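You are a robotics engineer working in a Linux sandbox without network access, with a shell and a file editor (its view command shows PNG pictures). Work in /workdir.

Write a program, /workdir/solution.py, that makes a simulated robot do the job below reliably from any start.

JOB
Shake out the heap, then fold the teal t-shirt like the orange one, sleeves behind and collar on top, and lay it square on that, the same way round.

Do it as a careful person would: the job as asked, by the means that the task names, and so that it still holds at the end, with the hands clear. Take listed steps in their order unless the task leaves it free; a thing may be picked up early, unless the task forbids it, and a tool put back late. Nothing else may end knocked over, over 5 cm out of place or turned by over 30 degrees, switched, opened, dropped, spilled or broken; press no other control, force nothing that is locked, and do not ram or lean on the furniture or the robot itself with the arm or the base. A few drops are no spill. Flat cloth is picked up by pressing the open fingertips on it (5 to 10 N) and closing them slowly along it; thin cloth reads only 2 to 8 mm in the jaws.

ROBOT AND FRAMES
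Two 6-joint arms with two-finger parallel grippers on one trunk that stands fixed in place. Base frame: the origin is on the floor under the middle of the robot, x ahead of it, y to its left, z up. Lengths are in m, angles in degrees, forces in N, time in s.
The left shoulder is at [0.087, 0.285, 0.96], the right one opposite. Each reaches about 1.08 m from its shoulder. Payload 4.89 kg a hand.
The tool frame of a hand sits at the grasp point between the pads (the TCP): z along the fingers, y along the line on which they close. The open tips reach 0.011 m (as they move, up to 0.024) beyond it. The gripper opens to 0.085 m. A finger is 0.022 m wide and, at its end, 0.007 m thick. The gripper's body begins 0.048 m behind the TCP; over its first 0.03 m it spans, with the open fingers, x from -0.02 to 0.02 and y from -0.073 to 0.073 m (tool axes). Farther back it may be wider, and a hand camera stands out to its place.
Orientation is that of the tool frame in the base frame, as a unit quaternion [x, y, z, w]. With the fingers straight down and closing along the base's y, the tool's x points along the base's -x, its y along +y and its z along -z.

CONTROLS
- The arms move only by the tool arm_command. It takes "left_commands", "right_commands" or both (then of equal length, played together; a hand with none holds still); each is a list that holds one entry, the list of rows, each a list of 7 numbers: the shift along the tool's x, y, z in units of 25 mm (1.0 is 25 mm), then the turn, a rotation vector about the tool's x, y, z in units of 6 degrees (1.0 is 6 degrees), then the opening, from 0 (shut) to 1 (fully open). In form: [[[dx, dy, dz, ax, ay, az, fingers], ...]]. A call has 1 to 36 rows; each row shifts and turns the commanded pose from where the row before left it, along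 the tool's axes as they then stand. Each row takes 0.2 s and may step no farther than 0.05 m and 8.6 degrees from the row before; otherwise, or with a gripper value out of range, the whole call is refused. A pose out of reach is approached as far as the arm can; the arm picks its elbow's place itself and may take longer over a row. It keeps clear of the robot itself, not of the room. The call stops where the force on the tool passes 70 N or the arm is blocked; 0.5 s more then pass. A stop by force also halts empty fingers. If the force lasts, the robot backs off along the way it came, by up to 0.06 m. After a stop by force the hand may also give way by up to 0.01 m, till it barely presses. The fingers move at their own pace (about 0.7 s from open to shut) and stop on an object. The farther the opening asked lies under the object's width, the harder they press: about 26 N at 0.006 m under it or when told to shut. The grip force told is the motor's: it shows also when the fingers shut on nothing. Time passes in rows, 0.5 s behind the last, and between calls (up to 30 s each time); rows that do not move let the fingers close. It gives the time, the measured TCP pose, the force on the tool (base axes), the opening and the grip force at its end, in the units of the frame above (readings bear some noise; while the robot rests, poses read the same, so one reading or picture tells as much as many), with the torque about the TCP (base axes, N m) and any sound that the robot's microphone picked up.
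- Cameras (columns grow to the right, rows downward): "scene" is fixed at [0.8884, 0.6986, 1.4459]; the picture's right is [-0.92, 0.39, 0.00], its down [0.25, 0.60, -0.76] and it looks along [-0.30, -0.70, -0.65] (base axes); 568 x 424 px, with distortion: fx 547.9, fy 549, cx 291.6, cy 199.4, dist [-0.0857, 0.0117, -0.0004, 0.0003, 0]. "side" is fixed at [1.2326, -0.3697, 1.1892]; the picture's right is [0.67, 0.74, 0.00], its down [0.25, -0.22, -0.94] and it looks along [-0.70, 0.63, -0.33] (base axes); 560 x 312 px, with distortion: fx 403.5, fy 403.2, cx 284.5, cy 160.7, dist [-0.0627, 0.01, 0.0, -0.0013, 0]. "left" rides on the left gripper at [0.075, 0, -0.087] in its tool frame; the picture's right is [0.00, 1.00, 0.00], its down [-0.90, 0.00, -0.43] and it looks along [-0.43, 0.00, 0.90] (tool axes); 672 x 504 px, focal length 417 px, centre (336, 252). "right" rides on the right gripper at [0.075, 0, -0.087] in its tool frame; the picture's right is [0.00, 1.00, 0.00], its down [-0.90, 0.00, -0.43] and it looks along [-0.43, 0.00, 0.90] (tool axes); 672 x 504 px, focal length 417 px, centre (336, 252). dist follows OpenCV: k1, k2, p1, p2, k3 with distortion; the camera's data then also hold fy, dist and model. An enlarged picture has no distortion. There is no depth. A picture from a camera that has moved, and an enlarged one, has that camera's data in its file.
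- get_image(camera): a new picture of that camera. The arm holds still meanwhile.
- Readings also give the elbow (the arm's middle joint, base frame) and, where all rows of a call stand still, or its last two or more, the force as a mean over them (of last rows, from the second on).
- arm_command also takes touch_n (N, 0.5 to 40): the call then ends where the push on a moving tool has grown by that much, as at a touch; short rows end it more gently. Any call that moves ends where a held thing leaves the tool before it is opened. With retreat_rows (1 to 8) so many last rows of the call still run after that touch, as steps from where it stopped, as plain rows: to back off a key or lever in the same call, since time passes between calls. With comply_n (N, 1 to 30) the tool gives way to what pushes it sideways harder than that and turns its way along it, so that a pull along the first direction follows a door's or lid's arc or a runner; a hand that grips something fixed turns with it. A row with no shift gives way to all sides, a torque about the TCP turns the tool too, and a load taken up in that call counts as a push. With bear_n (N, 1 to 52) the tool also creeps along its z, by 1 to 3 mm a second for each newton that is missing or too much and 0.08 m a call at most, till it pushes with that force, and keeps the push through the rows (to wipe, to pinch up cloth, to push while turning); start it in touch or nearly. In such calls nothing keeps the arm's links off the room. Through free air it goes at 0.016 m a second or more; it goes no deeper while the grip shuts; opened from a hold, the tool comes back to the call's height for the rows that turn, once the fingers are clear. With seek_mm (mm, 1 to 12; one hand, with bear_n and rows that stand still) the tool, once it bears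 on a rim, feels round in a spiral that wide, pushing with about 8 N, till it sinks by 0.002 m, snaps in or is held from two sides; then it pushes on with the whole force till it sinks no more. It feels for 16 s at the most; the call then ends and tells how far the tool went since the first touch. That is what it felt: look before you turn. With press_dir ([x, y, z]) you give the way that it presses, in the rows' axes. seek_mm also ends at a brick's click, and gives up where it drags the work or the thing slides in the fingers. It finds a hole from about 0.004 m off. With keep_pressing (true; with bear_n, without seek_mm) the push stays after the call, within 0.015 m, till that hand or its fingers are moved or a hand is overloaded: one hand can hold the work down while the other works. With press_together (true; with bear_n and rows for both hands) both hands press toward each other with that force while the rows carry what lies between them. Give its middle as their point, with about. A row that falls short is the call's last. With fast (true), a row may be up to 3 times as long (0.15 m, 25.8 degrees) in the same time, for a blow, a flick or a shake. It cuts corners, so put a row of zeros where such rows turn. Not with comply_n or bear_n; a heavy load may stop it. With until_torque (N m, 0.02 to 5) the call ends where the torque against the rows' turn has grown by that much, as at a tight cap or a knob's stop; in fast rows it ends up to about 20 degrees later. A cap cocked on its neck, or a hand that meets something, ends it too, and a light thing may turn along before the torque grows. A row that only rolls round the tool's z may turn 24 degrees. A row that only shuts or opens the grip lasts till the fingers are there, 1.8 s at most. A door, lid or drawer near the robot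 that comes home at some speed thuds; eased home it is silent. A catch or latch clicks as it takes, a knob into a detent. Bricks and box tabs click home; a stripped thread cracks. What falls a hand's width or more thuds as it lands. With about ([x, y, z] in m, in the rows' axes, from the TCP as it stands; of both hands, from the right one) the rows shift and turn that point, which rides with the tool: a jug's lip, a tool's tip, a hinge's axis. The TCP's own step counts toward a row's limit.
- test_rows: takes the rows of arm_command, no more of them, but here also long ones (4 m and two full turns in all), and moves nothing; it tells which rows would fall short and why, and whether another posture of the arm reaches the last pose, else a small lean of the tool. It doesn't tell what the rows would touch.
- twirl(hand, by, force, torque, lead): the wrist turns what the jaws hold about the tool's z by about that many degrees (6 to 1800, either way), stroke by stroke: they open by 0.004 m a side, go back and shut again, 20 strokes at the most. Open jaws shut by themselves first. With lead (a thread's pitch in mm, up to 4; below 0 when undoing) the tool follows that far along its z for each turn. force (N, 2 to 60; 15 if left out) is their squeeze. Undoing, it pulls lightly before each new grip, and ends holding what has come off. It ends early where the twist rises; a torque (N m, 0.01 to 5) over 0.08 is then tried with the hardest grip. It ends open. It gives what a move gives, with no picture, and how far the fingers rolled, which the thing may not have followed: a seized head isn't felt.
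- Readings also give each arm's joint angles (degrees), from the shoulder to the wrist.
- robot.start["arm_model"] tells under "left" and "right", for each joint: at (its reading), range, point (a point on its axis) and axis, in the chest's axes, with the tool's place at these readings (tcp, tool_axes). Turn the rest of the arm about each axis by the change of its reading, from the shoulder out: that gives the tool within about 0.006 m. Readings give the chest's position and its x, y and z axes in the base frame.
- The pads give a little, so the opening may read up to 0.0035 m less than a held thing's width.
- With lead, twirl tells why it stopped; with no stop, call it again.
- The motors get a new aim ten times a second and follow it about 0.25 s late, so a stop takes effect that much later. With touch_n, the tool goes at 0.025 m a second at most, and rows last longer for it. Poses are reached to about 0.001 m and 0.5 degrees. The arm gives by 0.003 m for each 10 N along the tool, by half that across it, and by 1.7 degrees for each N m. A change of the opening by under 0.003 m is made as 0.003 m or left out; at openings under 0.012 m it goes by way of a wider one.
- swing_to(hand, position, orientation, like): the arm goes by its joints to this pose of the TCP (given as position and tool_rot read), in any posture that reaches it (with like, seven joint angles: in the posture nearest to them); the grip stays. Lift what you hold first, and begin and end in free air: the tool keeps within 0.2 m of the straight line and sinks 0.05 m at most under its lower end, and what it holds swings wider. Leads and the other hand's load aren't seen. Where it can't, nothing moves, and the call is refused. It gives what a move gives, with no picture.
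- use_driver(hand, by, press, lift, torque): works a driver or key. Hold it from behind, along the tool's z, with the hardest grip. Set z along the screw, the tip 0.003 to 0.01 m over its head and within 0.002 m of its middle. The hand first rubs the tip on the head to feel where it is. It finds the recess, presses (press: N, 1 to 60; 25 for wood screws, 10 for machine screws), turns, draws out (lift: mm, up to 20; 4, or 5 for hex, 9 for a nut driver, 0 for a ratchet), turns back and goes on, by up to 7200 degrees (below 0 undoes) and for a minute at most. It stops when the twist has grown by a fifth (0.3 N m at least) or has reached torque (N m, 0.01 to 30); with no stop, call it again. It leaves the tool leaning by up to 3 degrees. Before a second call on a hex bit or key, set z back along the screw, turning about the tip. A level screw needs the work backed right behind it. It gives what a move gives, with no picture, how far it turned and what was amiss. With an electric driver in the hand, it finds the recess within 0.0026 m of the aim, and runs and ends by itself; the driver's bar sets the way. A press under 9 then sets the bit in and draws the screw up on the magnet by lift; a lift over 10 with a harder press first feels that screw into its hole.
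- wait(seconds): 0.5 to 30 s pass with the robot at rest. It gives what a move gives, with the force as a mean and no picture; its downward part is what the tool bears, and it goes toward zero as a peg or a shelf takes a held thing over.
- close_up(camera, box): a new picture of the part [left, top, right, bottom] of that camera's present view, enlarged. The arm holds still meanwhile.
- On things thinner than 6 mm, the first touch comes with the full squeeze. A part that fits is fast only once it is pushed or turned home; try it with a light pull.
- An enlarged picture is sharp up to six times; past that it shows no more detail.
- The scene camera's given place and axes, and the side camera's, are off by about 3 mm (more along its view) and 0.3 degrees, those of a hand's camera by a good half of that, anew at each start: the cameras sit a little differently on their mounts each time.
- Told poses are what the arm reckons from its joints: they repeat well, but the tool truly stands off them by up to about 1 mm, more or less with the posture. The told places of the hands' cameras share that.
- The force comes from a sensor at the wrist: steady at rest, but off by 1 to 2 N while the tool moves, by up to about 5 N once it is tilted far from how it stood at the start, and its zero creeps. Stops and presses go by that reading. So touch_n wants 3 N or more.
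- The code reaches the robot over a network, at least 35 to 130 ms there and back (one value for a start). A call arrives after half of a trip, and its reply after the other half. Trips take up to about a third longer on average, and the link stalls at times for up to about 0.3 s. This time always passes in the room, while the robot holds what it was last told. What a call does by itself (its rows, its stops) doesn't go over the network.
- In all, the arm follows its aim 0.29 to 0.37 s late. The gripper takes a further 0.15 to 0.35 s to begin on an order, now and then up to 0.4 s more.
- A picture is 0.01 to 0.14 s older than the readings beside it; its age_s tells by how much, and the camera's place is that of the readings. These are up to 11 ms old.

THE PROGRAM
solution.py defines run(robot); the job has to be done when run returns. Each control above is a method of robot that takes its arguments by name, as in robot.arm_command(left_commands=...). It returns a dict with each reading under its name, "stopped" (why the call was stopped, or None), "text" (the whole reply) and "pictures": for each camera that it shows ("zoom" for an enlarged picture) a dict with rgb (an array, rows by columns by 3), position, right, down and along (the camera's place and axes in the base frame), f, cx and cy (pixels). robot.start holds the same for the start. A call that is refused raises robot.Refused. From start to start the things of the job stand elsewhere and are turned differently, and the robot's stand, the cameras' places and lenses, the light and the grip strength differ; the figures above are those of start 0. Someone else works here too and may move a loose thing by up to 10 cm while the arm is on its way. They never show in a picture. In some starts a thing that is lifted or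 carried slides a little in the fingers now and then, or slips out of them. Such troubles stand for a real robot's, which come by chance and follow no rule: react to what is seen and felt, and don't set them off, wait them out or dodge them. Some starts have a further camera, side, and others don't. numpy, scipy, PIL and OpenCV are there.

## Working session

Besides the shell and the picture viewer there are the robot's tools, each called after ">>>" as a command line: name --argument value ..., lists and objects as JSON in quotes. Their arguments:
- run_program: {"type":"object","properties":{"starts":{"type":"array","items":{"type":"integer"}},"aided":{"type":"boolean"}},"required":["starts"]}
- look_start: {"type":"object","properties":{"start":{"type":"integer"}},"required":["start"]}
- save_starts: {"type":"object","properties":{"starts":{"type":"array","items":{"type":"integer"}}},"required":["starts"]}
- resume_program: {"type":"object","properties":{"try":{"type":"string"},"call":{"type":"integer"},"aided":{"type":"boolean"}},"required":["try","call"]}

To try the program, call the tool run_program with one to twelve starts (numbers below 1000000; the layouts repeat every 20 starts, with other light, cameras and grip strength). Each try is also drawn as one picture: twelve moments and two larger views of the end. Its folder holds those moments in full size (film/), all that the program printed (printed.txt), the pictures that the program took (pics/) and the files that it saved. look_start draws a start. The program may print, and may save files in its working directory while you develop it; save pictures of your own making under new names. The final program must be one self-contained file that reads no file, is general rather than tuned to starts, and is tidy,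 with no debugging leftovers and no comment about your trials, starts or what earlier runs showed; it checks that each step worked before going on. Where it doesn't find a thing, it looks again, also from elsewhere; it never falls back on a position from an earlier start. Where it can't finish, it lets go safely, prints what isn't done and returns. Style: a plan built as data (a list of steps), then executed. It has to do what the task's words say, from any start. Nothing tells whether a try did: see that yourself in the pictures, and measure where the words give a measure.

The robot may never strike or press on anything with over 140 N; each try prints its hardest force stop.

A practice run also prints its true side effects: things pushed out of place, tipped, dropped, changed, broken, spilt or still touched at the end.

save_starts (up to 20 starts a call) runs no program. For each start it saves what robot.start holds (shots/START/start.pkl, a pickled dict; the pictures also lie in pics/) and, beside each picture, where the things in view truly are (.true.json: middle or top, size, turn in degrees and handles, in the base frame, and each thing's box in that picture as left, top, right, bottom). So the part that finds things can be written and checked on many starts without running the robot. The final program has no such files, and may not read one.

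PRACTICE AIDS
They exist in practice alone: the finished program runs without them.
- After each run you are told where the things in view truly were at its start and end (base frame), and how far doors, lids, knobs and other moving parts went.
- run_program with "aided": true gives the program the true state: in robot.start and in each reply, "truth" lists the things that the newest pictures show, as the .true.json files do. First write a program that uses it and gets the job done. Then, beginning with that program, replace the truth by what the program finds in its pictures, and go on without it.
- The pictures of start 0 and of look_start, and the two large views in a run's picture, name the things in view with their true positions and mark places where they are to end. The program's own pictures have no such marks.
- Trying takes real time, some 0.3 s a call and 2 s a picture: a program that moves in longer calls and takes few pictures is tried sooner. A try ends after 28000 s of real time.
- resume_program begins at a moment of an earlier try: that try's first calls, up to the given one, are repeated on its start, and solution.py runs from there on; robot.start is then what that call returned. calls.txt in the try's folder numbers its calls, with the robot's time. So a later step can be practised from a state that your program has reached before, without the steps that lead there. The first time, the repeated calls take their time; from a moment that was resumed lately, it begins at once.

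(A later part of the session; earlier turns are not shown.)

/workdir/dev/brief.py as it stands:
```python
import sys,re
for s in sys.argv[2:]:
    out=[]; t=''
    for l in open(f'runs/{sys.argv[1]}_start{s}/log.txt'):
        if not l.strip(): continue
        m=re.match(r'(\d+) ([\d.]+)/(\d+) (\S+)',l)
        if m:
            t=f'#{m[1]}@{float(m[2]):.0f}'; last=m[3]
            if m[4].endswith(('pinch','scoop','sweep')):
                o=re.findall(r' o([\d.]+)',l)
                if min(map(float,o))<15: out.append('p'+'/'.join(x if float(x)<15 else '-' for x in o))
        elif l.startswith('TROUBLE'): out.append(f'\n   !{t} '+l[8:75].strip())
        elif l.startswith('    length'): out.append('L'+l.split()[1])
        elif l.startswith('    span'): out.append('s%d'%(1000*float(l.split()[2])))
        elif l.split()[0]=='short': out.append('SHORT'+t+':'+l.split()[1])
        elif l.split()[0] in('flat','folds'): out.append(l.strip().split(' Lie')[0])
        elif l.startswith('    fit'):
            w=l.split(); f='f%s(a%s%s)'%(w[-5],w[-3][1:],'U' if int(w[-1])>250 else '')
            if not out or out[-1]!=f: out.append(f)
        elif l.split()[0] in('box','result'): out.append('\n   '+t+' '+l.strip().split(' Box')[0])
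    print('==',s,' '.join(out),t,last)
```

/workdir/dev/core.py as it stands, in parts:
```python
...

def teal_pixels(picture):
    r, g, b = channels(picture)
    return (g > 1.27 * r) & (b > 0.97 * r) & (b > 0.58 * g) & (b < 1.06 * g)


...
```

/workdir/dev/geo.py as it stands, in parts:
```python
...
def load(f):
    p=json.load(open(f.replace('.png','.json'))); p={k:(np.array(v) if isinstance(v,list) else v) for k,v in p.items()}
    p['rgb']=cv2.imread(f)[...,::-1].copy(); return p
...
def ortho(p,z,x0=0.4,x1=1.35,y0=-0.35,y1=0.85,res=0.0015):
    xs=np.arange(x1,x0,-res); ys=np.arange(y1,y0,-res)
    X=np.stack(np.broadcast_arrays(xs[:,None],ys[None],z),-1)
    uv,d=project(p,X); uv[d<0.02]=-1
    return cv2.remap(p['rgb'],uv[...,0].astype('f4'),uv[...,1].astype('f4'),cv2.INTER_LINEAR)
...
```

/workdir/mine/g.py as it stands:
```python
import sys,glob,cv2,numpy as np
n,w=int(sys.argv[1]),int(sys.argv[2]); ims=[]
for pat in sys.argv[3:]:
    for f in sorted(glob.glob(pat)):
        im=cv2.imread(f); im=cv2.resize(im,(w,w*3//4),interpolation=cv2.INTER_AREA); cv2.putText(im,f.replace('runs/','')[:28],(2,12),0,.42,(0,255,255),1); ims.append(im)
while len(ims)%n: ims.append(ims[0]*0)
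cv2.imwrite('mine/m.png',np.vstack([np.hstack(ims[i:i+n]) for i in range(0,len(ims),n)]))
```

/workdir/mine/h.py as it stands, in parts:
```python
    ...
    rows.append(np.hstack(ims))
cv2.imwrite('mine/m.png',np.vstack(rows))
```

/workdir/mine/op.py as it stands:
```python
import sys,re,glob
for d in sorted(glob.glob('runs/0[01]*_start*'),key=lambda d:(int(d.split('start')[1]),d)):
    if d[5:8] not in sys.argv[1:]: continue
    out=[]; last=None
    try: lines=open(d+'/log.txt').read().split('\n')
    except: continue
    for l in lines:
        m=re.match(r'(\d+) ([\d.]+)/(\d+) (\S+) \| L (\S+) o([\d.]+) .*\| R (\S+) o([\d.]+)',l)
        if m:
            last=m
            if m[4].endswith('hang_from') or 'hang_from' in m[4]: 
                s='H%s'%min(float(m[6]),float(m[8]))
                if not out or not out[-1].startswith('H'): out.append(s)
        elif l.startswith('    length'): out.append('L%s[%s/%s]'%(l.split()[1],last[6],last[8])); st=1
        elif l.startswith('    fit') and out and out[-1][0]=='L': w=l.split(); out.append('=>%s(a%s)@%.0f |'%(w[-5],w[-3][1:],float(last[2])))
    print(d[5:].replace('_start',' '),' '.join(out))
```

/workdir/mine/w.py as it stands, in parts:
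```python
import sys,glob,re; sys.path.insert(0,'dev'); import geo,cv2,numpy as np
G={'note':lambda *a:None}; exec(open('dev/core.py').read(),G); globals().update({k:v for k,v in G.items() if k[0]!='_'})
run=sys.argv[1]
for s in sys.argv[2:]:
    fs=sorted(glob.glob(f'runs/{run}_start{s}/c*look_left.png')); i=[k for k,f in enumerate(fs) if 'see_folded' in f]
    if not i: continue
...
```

```bash
cd /workdir; python3 mine/op.py 018; for s in 2 9 15 11 14 7 19 4 8 10 17 18; do python3 dev/brief.py 018 $s | cut -c1-330; grep "lay_on_pile |" runs/018_start$s/log.txt | sed -n 2p | cut -c1-120; done
```

```text
018 2 H4.8 L0.258[2.8/4.8] H2.8 L0.451[2.8/2.3] H2.3 L0.422[2.3/2.3] =>0.5(a.095)@55 | H3.2 L0.31[3.2/2.8] H2.8 L0.448[2.1/2.8] H2.1 L0.466[2.1/2.8] =>7.6(a.11)@143 |
018 4 H4.4 L0.262[2.2/4.4] H2.2 L0.486[2.2/4.1] =>1.3(a.115)@43 |
018 7 H3.6 L0.262[4.8/3.6] H4.8 L0.481[4.8/20.0] =>1.3(a.106)@40 |
018 8 H3.6 L0.274[4.4/3.6] H4.4 L0.418[4.4/2.9] H2.9 L0.455[3.1/2.9] =>11.4(a.075)@50 | H3.6 L0.448[3.6/3.6] H3.6 L0.456[4.7/3.6] =>none(a.1)@96 | H3.1 L0.473[3.1/2.9] =>1.8(a.114)@130 |
018 9 H4.3 L0.236[3.6/4.3] H3.6 L0.45[3.6/3.2] H3.2 L0.462[2.5/3.2] =>0.5(a.111)@54 |
018 10 H3.5 L0.274[2.7/3.5] H2.7 L0.455[2.7/4.9] =>none(a.067)@40 | H1.9 L0.47[1.9/1.9] =>none(a.116)@75 | H3.5 L0.446[3.5/2.4] H2.4 L0.453[14.9/2.4] =>none(a.046)@130 | H6.7 L0.447[6.7/1.6] H1.6 L0.5[2.4/1.6] =>none(a.094)@179 | H4.3 L0.369[4.3/5.1] H5.1 L0.429[2.4/5.1] H2.4 L0.423[2.4/2.4] =>none(a.106)@239 | H3.5 L0.422[3.5/2.7] H2.7 L0.463[2.4/2.7] =>0.8(a.108)@284 |
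018 11 H4.8 L0.25[2.8/4.8] H2.8 L0.467[2.8/2.0] =>0.7(a.113)@45 |
018 14 H3.9 L0.248[9.2/3.9] H3.2 L0.469[3.2/21.6] =>1.7(a.109)@43 |
018 15 H3.9 L0.24[4.4/3.9] H3.7 L0.467[3.7/3.7] =>2.2(a.109)@42 | H3.7 L0.457[3.7/28.8] =>none(a.097)@179 | H3.7 L0.476[3.7/2.8] =>1.5(a.114)@213 |
018 17 H4.0 L0.263[2.9/4.0] H3.2 L0.476[3.2/4.8] =>-0.5(a.12)@40 |
018 18 H3.5 L0.269[3.2/3.5] H3.2 L0.488[3.2/3.2] =>0.2(a.117)@45 |
018 19 H3.6 L0.268[3.6/3.6] H3.6 L0.48[3.6/2.2] =>1.2(a.102)@41 |
== 2 L0.258 L0.451 L0.422 f0.5(a.095) p3.2/2.3 s327 f2.1(a.1) flat 9.0 [0.292 0.074 0.115] 
   !#42@86 Trouble('a corner of the shirt is not where its outline puts it') p3.2/- L0.31 L0.448 L0.466 f7.6(a.11U) p3.9/2.8 s406 f2.3(a.152U) flat 9.0 [0.434 0.034 0.038] p3.2/4.8 s371 f0.5(a.154) flat 0.5 [0.491 0.009 0.01 ] p3.7/3.2 s399 f6.1(a.155U) flat 0.4 [0.454 0.006 0.011] f6.1(a.155U) flat 0.4 [0.454 0.006 0.011] p3.2/
   #115@267 box [0.713, 0.11, 90.0, 0.474, 0.208, 0.938] p6.9/7.6 
   #121@289 box [0.709, 0.223, 93.0, 0.229, 0.215, 0.926] SHORT#124@301:0.023 
   #133@319 box [0.661, -0.011, 180.0, 0.224, 0.216, 0.892] 
   !#142@330 TimeUp() #142@330 4696
139 326.5/4647 execute.lay_on_pile | L 573,78,781 o3.2 F-4,1,3 | R 574,-97,781 o3.7 F3,-2,-6 
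== 9 L0.236 L0.45 L0.462 f0.5(a.111) p3.2/3.2 s397 f0.2(a.128) flat 9.0 [0.363 0.025 0.095] p3.6/4.3 s403 f1.1(a.152U) flat 0.3 [0.473 0.007 0.011] f1.1(a.152U) flat 0.3 [0.473 0.007 0.011] p6.5/8.3 s437 f0.0(a.139) flat 1.4 [0.481 0.002 0.005] folds [0.108 0.107 0.107] p6.1/6.5 
   #64@160 box [0.719, 0.123, 93.0, 0.475, 0.208, 0.972] p7.9/6.5 
   #70@183 box [0.713, 0.239, 92.5, 0.235, 0.212, 0.955] SHORT#73@194:0.016 
   #82@213 box [0.668, -0.017, 178.0, 0.23, 0.21, 0.927] 
   #98@236 result [-0.019, 0.018, -12.0, 0.231, 0.22, 0.879] 
   #103@247 result [-0.022, 0.017, -11.5, 0.231, 0.221, 0.872] #105@249 3950
88 221.6/3718 execute.lay_on_pile | L 580,69,782 o4.7 F0,-4,0 | R 581,-99,781 o2.9 F1,-2,1 
== 15 L0.24 L0.467 f2.2(a.109) p4.8/3.7 s404 f-0.1(a.138) flat 9.0 [0.392 0.01  0.092] p3.7/4.4 s336 f1.5(a.129U) flat 6.8 [0.401 0.02  0.043] p6.0/4.8 p14.5/6.0 
   !#53@136 Trouble('stopped in row 8 (left hand): the held thing left the tool p5.5/- L0.457 fnone(a.097) 
   !#69@179 Trouble('no sleeve lies free') p3.7/- L0.476 f1.5(a.114U) p3.2/2.8 s398 f1.4(a.16U) flat 1.4 [0.472 0.007 0.01 ] f1.4(a.16U) flat 1.4 [0.472 0.007 0.01 ] p3.2/5.3 s445 f0.3(a.139) flat 1.0 [0.491 0.007 0.009] folds [0.107 0.102 0.1  ] p3.7/4.4 
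   #109@290 box [0.718, 0.113, 91.0, 0.478, 0.208, 0.965] p5.5/5.5 
   #115@310 box [0.716, 0.227, 94.5, 0.236, 0.21, 0.959] SHORT#118@321:0.013 
   !#123@331 TimeUp() #123@331 4676
== 11 L0.25 L0.467 f0.7(a.113) p3.6/2.0 s387 f0.3(a.152) flat 9.0 [0.451 0.007 0.025] p3.2/7.1 s402 f2.6(a.141U) flat 0.3 [0.463 0.007 0.008] f2.6(a.141U) flat 0.3 [0.463 0.007 0.008] p3.2/3.6 s437 f1.2(a.139) flat 0.7 [0.479 0.005 0.005] folds [0.11  0.105 0.093] p6.4/2.8 
   #56@155 box [0.718, 0.121, 88.5, 0.471, 0.217, 0.949] p2.4/3.2 
   #62@175 box [0.722, 0.231, 90.0, 0.24, 0.218, 0.948] SHORT#65@186:0.016 
   #74@206 box [0.663, -0.023, 179.0, 0.238, 0.219, 0.91] 
   #90@230 result [-0.019, 0.005, -5.0, 0.222, 0.224, 0.929] 
   #95@244 result [-0.016, 0.007, -5.5, 0.223, 0.224, 0.928] #97@245 3892
80 214.6/3627 execute.lay_on_pile | L 573,71,782 o4.1 F0,0,-2 | R 574,-115,781 o3.2 F-1,0,4 
== 14 L0.248 L0.469 f1.7(a.109) p3.7/2.8 s381 f0.8(a.143) flat 9.0 [0.412 0.012 0.074] p3.2/5.5 s378 f2.6(a.147U) flat 1.1 [0.466 0.005 0.006] f2.6(a.147U) flat 1.1 [0.466 0.005 0.006] p3.2/6.0 s445 f1.5(a.134) flat 0.2 [0.477 0.003 0.004] folds [0.108 0.104 0.093] p6.0/5.5 
   #56@151 box [0.712, 0.108, 90.0, 0.47, 0.214, 0.954] p5.3/3.2 
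   #62@173 box [0.713, 0.222, 90.5, 0.235, 0.223, 0.933] SHORT#65@185:0.021 
   #74@204 box [0.666, -0.019, 178.0, 0.228, 0.219, 0.914] 
   #90@229 result [-0.042, -0.073, 39.0, 0.409, 0.196, 0.626] 
   #95@241 result [-0.051, -0.071, 38.5, 0.407, 0.195, 0.645] #97@243 3843
80 212.8/3585 execute.lay_on_pile | L 567,69,781 o3.2 F-2,0,0 | R 566,-103,782 o2.3 F-1,1,1 
== 7 L0.262 L0.481 f1.3(a.106) p3.2/3.2 s393 f0.4(a.132) flat 9.0 [0.4   0.013 0.086] p3.2/8.4 s372 f1.1(a.143U) flat 2.6 [0.447 0.015 0.029] p4.0/2.4 p3.6/3.6 s423 f3.1(a.149) flat 1.4 [0.475 0.002 0.002] p3.2/8.0 s395 f12.0(a.151U) flat 0.8 [0.457 0.011 0.011] f12.0(a.151U) flat 0.8 [0.457 0.011 0.011] p3.6/7.6 s441 f5.6(a.138
   #82@231 box [0.711, 0.118, 92.0, 0.473, 0.214, 0.941] p8.4/4.0 
   #88@254 box [0.699, 0.23, 91.0, 0.223, 0.213, 0.944] SHORT#91@265:0.015 
   #100@283 box [0.658, -0.008, 175.5, 0.23, 0.214, 0.905] 
   #116@306 result [0.0, -0.008, -1.0, 0.228, 0.229, 0.817] 
   #121@318 result [0.004, -0.008, -1.5, 0.227, 0.231, 0.815] #123@320 4541
106 291.4/4309 execute.lay_on_pile | L 580,86,781 o5.6 F0,2,-2 | R 580,-82,782 o7.2 F-1,-1,1 
== 19 L0.268 L0.48 f1.2(a.102) p3.2/2.2 s381 f0.9(a.133) flat 9.0 [0.35  0.029 0.056] p4.7/3.2 p3.6/3.6 s406 f2.3(a.149U) flat 0.4 [0.474 0.004 0.004] f2.3(a.149U) flat 0.4 [0.474 0.004 0.004] p3.2/7.6 s442 f3.2(a.137) flat 0.4 [0.482 0.003 0.007] folds [0.112 0.109 0.105] p7.6/3.6 
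   #64@171 box [0.717, 0.113, 91.0, 0.47, 0.219, 0.937] p7.2/7.2 
   #70@191 box [0.712, 0.22, 91.5, 0.24, 0.221, 0.926] SHORT#73@202:0.019 
   #82@220 box [0.654, -0.013, 180.0, 0.218, 0.216, 0.94] 
   #98@244 result [-0.007, -0.004, -1.5, 0.226, 0.222, 0.944] 
   #103@256 result [-0.017, -0.003, -2.0, 0.225, 0.225, 0.941] #105@259 4002
88 229.9/3751 execute.lay_on_pile | L 560,76,780 o6.5 F-4,0,-1 | R 560,-98,782 o5.8 F-2,0,-1 
== 4 L0.262 L0.486 f1.3(a.115U) p3.7/4.1 s396 f0.4(a.161U) flat 0.8 [0.469 0.003 0.005] f0.4(a.161U) flat 0.8 [0.469 0.003 0.005] p3.7/8.1 s446 f0.2(a.138) flat 0.5 [0.49  0.005 0.008] folds [0.106 0.098 0.1  ] p6.7/6.3 
   #47@118 box [0.721, 0.12, 91.5, 0.474, 0.213, 0.932] p4.8/7.0 
   #53@140 box [0.717, 0.233, 94.0, 0.234, 0.215, 0.933] SHORT#56@152:0.019 
   #65@169 box [0.661, -0.012, 180.0, 0.224, 0.214, 0.921] 
   #81@192 result [-0.025, 0.004, -2.5, 0.214, 0.231, 0.789] 
   #86@203 result [-0.025, 0.002, -3.0, 0.215, 0.231, 0.787] #88@205 3540
71 177.3/3277 execute.lay_on_pile | L 574,83,782 o3.3 F-4,1,0 | R 574,-101,782 o1.9 F-1,0,1 
== 8 L0.274 L0.418 L0.455 f11.4(a.075) 
   !#32@50 Trouble('the shirt lies bunched') p3.6/- L0.448 L0.456 fnone(a.1) 
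   !#57@96 Trouble('no sleeve lies free') p3.1/- L0.473 f1.8(a.114U) p3.1/2.9 s396 f-0.0(a.147U) flat 9.0 [0.415 0.016 0.07 ] p3.6/2.9 s360 f0.9(a.154) flat 0.5 [0.473 0.013 0.014] p3.1/3.6 s401 f2.9(a.159U) flat 0.1 [0.464 0.006 0.006] f2.9(a.159U) flat 0.1 [0.464 0.006 0.006] p3.1/3.9 s439 f2.5(a.135) flat 0.1 [0.481 0.003 0.0
   #115@253 box [0.721, 0.127, 90.0, 0.468, 0.208, 0.962] p7.3/8.3 
   #121@273 box [0.721, 0.241, 91.0, 0.23, 0.211, 0.948] SHORT#124@284:0.022 
   #133@300 box [0.658, -0.018, 177.5, 0.227, 0.209, 0.909] 
   #149@324 result [0.007, 0.005, -3.5, 0.229, 0.212, 0.839] 
   !#153@333 TimeUp() #153@333 4820
139 308.6/4666 execute.lay_on_pile | L 566,63,782 o5.2 F-1,0,0 | R 566,-94,780 o5.7 F-2,5,-3 
== 10 L0.274 L0.455 fnone(a.067) 
   !#24@40 Trouble('no sleeve lies free') p2.4/- L0.47 fnone(a.116U) 
   !#41@75 Trouble('no sleeve lies free') p5.9/- L0.446 L0.453 fnone(a.046) 
   !#66@130 Trouble('no sleeve lies free') p7.6/- L0.447 L0.5 fnone(a.094) 
   !#91@179 Trouble('no sleeve lies free') p4.9/- L0.369 L0.429 L0.423 fnone(a.106) 
   !#124@239 Trouble('no sleeve lies free') p4.1/- L0.422 L0.463 f0.8(a.108) p2.7/2.7 s373 f-0.1(a.123) flat 9.0 [0.35  0.012 0.081] p3.2/3.5 s403 
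   !#163@333 TimeUp() #163@333 4782
== 17 L0.263 L0.476 f-0.5(a.12U) p3.2/4.3 s383 f0.5(a.155U) flat 1.3 [0.47  0.008 0.018] f0.5(a.155U) flat 1.3 [0.47  0.008 0.018] p3.6/4.0 s449 f0.7(a.138) flat 0.7 [0.487 0.006 0.008] folds [0.108 0.107 0.105] p6.5/6.5 
   #47@109 box [0.724, 0.123, 91.5, 0.475, 0.21, 0.97] p7.9/2.4 
   #53@131 box [0.722, 0.238, 95.5, 0.23, 0.211, 0.955] SHORT#56@142:0.026 
   #65@159 box [0.662, -0.016, 178.5, 0.227, 0.212, 0.919] 
   #81@182 result [-0.006, 0.002, -3.5, 0.24, 0.216, 0.847] 
   #86@194 result [-0.008, 0.006, -5.5, 0.242, 0.218, 0.841] #88@196 3477
71 167.0/3168 execute.lay_on_pile | L 573,71,781 o4.8 F1,-3,0 | R 574,-93,781 o5.6 F-1,-2,0 
== 18 L0.269 L0.488 f0.2(a.117U) p2.7/2.7 s402 f0.7(a.15U) flat 9.0 [0.426 0.027 0.051] p3.2/3.5 s390 f2.2(a.145) flat 0.8 [0.485 0.004 0.008] p3.2/3.2 s392 f2.6(a.162U) flat 0.2 [0.467 0.012 0.018] f2.6(a.162U) flat 0.2 [0.467 0.012 0.018] p3.2/5.3 s438 f2.3(a.135) flat 0.4 [0.484 0.003 0.005] folds [0.107 0.102 0.096] p5.5/3.2
   #65@179 box [0.712, 0.127, 88.5, 0.474, 0.21, 0.935] p7.3/4.7 
   #71@199 box [0.713, 0.242, 91.0, 0.233, 0.211, 0.956] SHORT#74@210:0.015 
   #83@227 box [0.66, -0.009, 176.0, 0.227, 0.214, 0.911] 
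   #99@250 result [0.0, 0.001, 0.0, 0.234, 0.217, 0.827] 
   #104@262 result [-0.003, 0.002, 0.0, 0.234, 0.217, 0.824] #106@265 4077
89 234.6/3862 execute.lay_on_pile | L 573,84,781 o4.7 F-1,3,2 | R 574,-89,781 o5.5 F-1,-2,1 
```

```bash
cd /workdir && cat > mine/r.py <<'E'
"""rows: start; columns: hem-up packet, at the edge, result on the pile"""
import sys,glob,re; sys.path.insert(0,'dev'); import geo,cv2,numpy as np
G={'note':lambda *a:None}; exec(open('dev/core.py').read(),G)
run=sys.argv[1]; pats=sys.argv[2].split(','); per=int(sys.argv[3]); cells=[]
res=.00125 if per*len(pats)>5 else .001
for s in sys.argv[4:]:
    fs=sorted(glob.glob(f'runs/{run}_start{s}/c*look_left.png')); row=[]
    for pat in pats:
        name,i=pat.split(':'); sel=[f for f in fs if name in f]; n=int(.32/res)
        try: f=sel[int(i)]
        except IndexError: row.append(np.zeros((n,n,3),'u1')); continue
        p=geo.load(f); z=.797 if 'result' in f or 'pile' in name else .75
        v=G['View'](p,G['teal_pixels'],z); c=np.round((v.points.min(0)+v.points.max(0))/2,3)
        im=geo.ortho(p,z,c[0]-.16,c[0]+.16,c[1]-.16,c[1]+.16,res)[:n,:n,::-1].astype('f4')
        im=np.clip(im*125/np.median(im[n//3:2*n//3,n//3:2*n//3,1]),0,255).astype('u1'); im=cv2.resize(im,(n,n))
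        cv2.putText(im,s+' '+f.split('/')[-1][1:4],(2,12),0,.45,(0,0,255),1); row.append(im)
    cells.append(np.hstack(row))
while len(cells)%per: cells.append(cells[0]*0)
cv2.imwrite('mine/m.png',np.vstack([np.hstack(cells[i:i+per]) for i in range(0,len(cells),per)]))
E
python3 mine/r.py 018 see_folded:-2,see_folded:-1,result:0 2 9 11 14 7 19 4 8 17 18 2
```

```text
(no output)
```

View /workdir/mine/m.png

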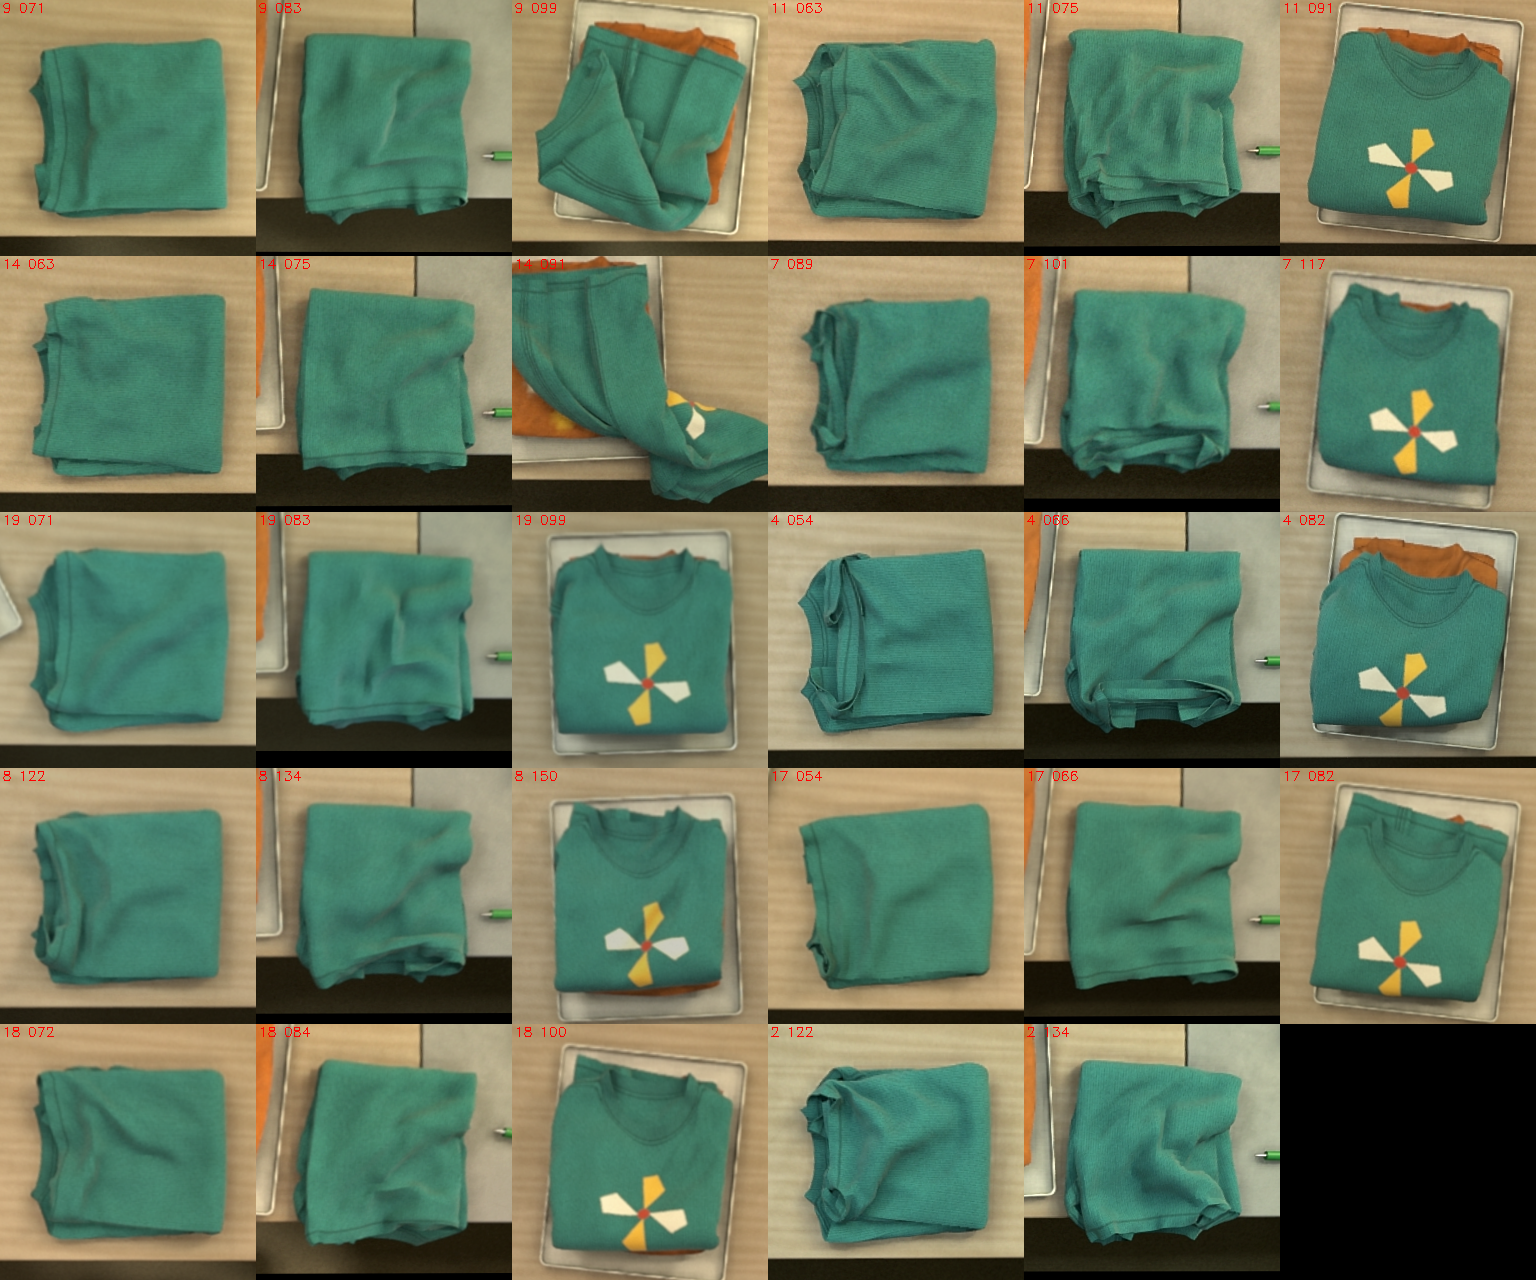

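```bash
cd /workdir && cat > mine/gr.py <<'E'
import sys,glob,cv2,numpy as np
run=sys.argv[1]; cells=[]
for s in sys.argv[2:]:
    fs=sorted(glob.glob(f'runs/{run}_start{s}/c*lay_on_pile_left.png')+glob.glob(f'runs/{run}_start{s}/c*lay_on_pile_right.png'))[:4]; ims=[]
    for f in (fs[0],fs[2],fs[1],fs[3]):
        im=cv2.imread(f)[20:470,110:560]; im=np.rot90(im,1 if 'left' in f else -1).copy(); im=cv2.resize(im,(380,380),interpolation=cv2.INTER_AREA)
        im=(255*(im/255.)**.7).astype('u1'); cv2.putText(im,s+' '+f.split('/')[-1][1:4]+f[-9:-4],(2,12),0,.45,(0,255,255),1); ims.append(im)
    cells.append(np.hstack(ims))
cv2.imwrite('mine/m.png',np.vstack(cells))
E
python3 mine/gr.py 018 9 14 11 4
```

```text
(no output)
```

View /workdir/mine/m.png

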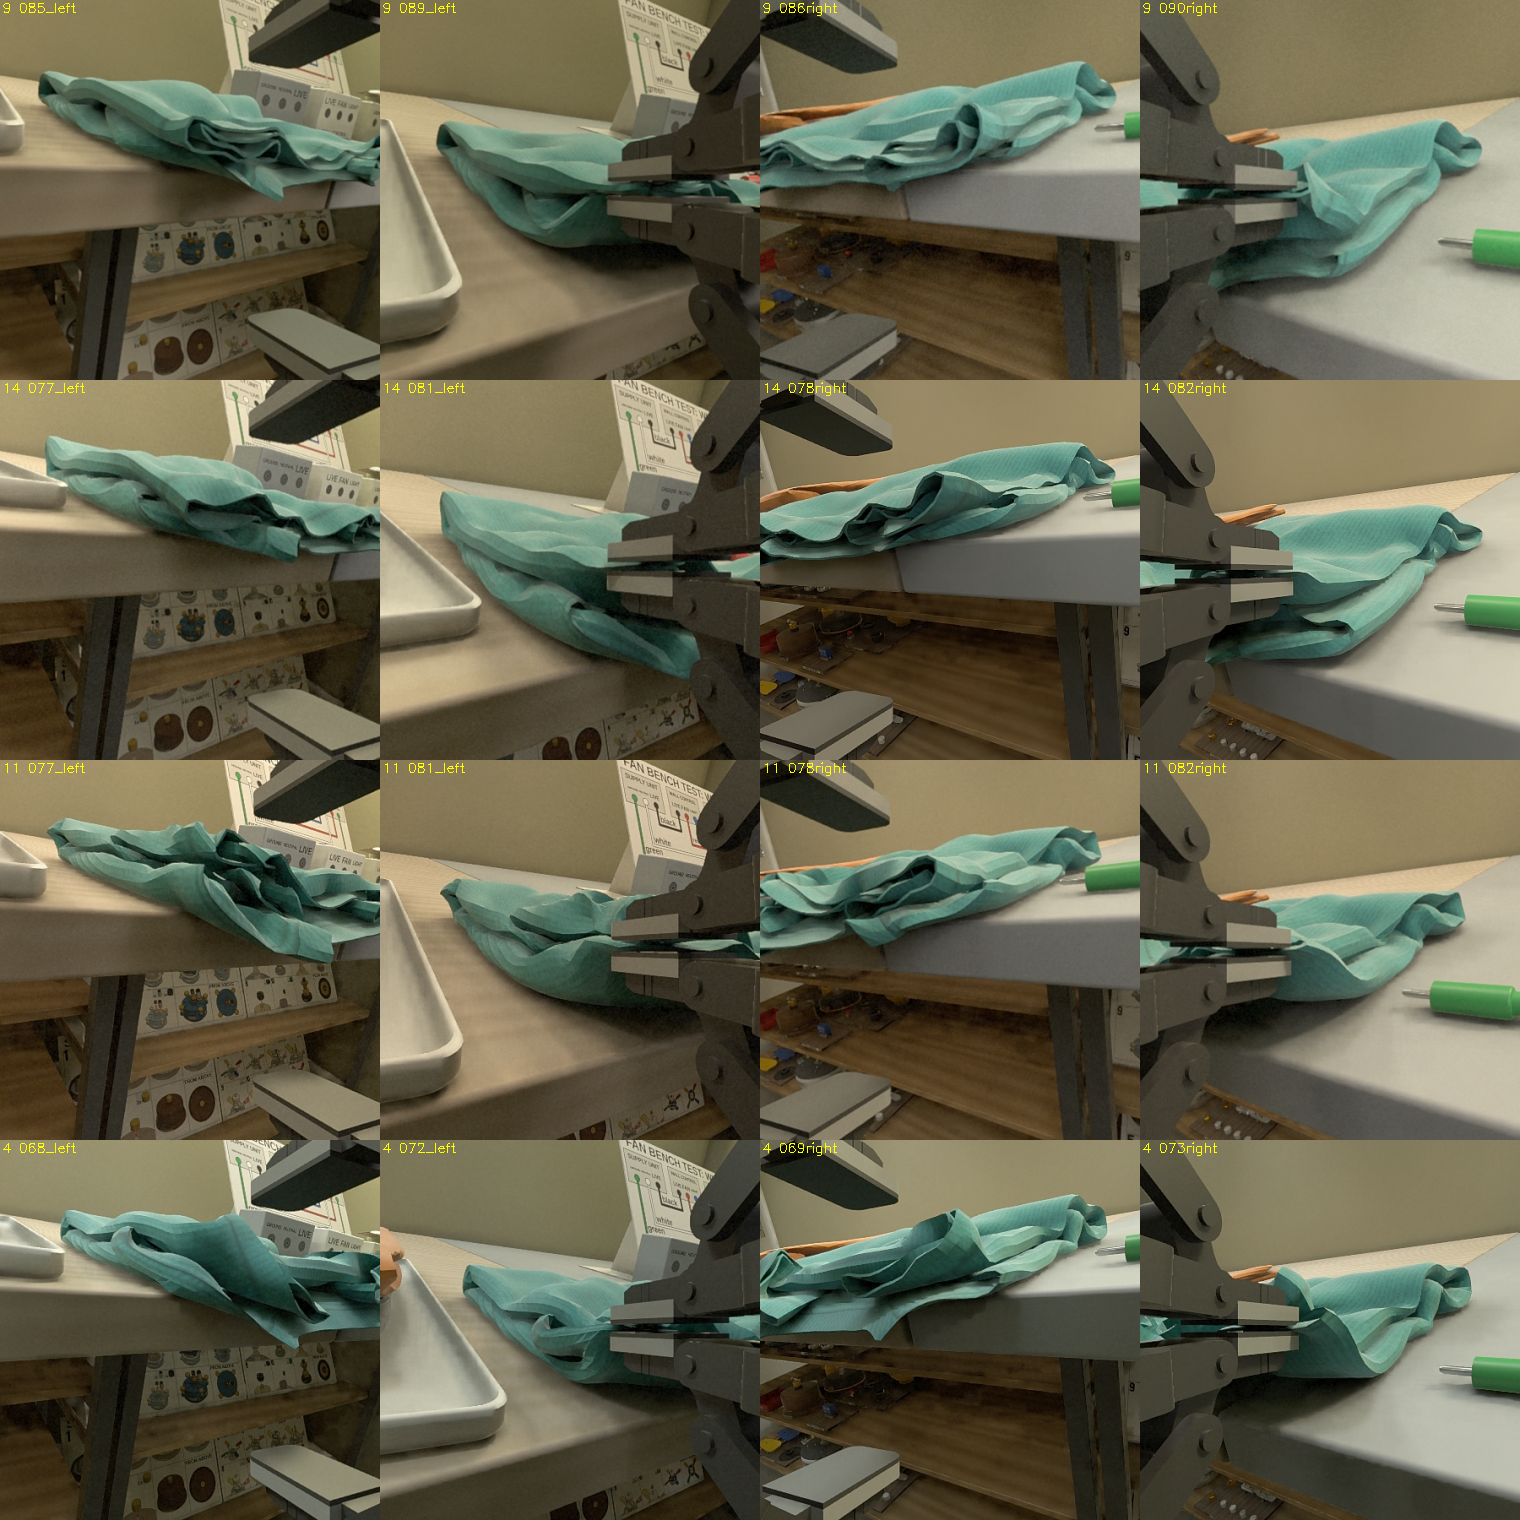

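```bash
cd /workdir && python3 mine/gr.py 018 19 8 18 2
```

```text
(no output)
```

View /workdir/mine/m.png

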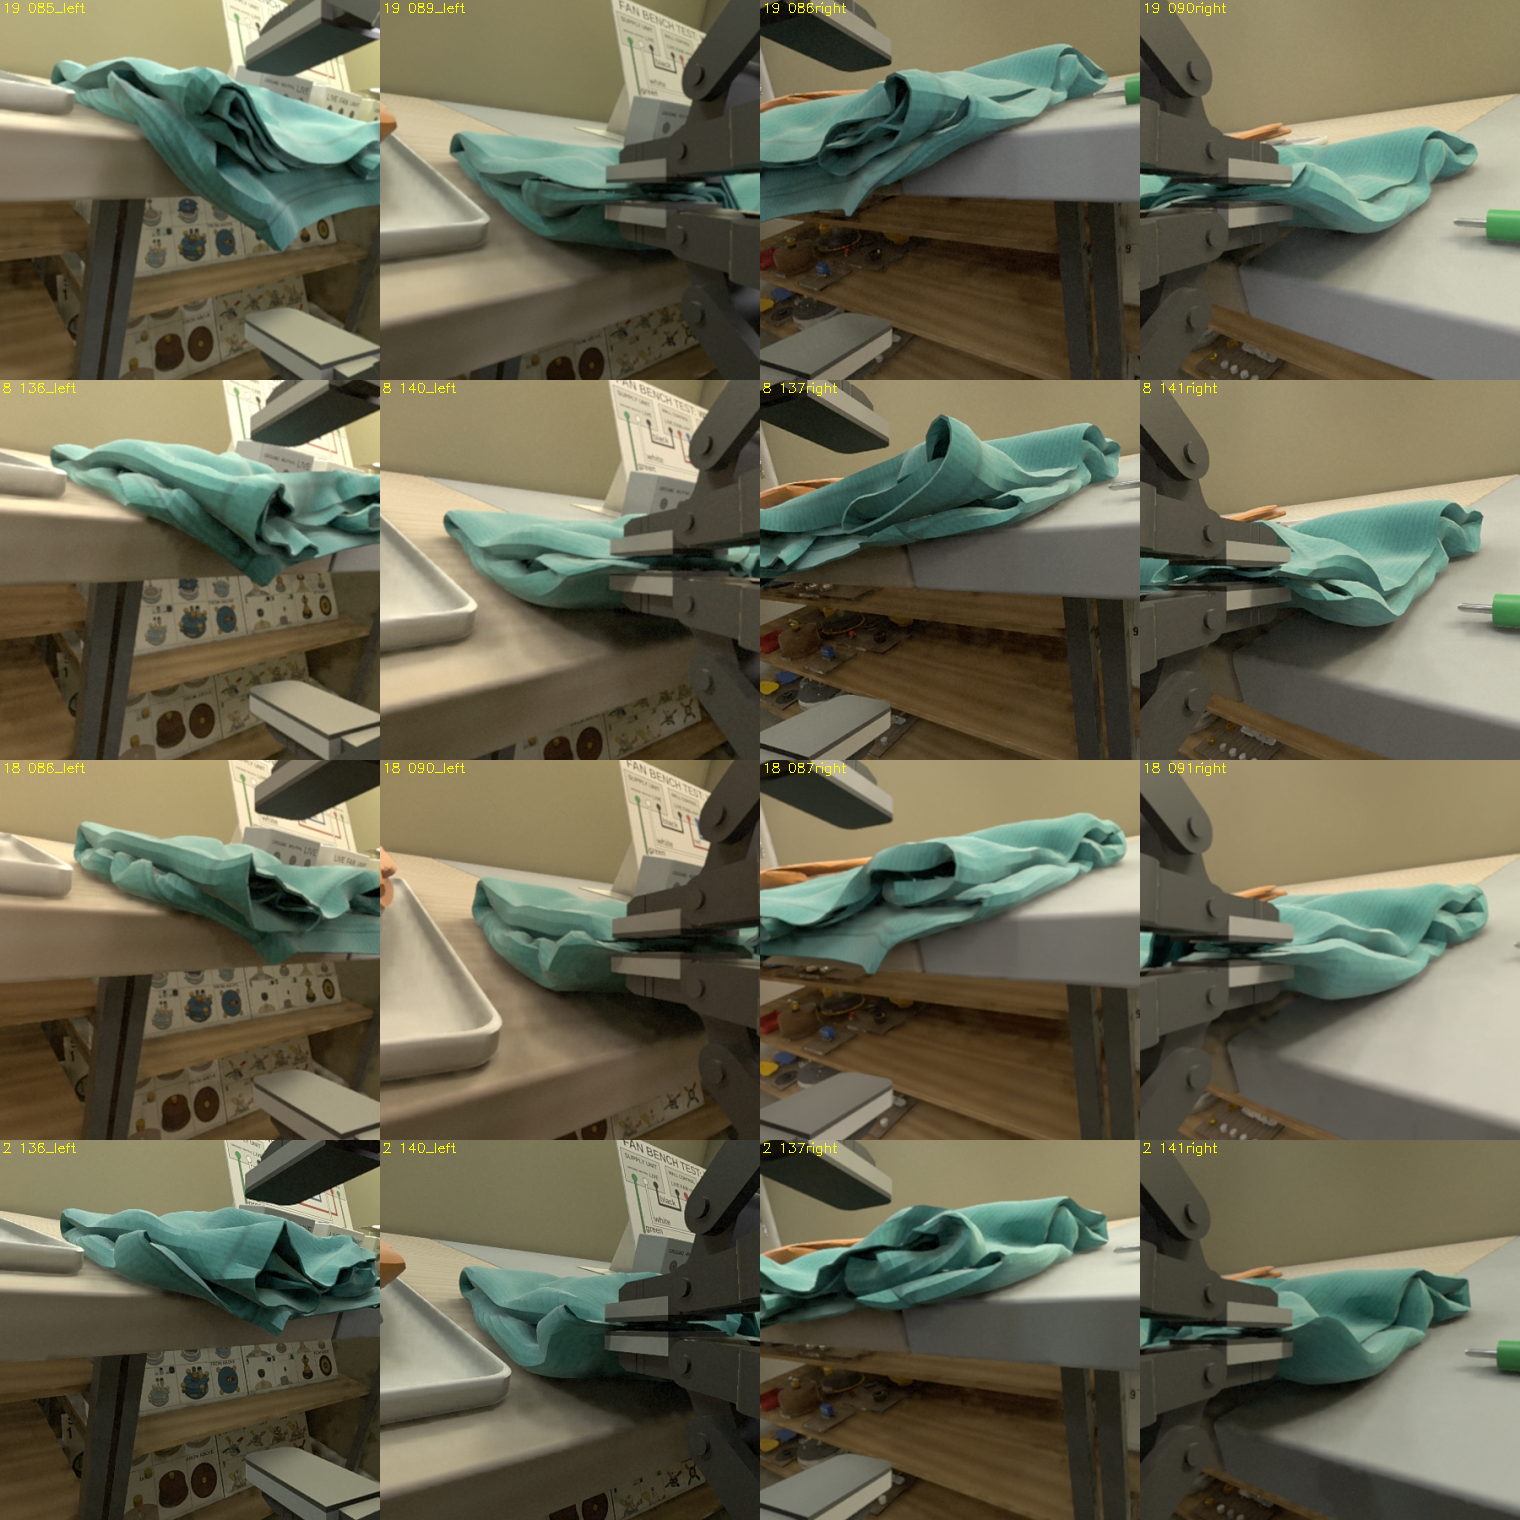

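```bash
cd /workdir && for s in 11 7 19 4 8 17 18; do echo $s $(grep "result.look PIC" runs/018_start$s/log.txt | tail -1 | cut -d' ' -f5-); done; python3 mine/g.py 3 520 'runs/018_start11/*side_view_left.png' 'runs/018_start7/*side_view_left.png' 'runs/018_start19/*side_view_left.png' 'runs/018_start4/*side_view_left.png' 'runs/018_start17/*side_view_left.png' 'runs/018_start18/*side_view_left.png' 'runs/018_start19/*lay_on_pile_scene.png'
```

```text
11 [[[0.879, 0.664, 0.8], [0.853, 0.579, 0.8], [0.778, 0.67, 0.805], [0.747, 0.622, 0.795]], [0.865, 0.61, 0.791], 0.828, 0.27]
7 [[[0.911, 0.619, 0.8], [0.852, 0.544, 0.797], [0.786, 0.655, 0.802], [0.796, 0.625, 0.792]], [0.871, 0.591, 0.807], 0.828, 0.27]
19 [[[0.853, 0.617, 0.795], [0.892, 0.546, 0.793], [0.794, 0.572, 0.8], [0.778, 0.53, 0.793]], [0.883, 0.569, 0.793], 0.824, 0.28]
4 [[[0.862, 0.579, 0.787], [0.802, 0.702, 0.753], [0.714, 0.579, 0.823], [0.755, 0.615, 0.82]], [0.854, 0.55, 0.789], 0.841, 0.26]
8 [[[0.86, 0.273, 0.806], [0.851, 0.204, 0.803], [0.762, 0.286, 0.804], [0.735, 0.254, 0.796]], [0.843, 0.242, 0.806], 0.828, 0.26]
17 [[[0.9, 0.553, 0.798], [0.869, 0.48, 0.803], [0.75, 0.598, 0.818], [0.753, 0.567, 0.794]], [0.856, 0.535, 0.791], 0.828, 0.28]
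18 [[[0.899, 0.614, 0.8], [0.825, 0.547, 0.798], [0.807, 0.652, 0.803], [0.748, 0.606, 0.792]], [0.872, 0.582, 0.799], 0.828, 0.27]
```

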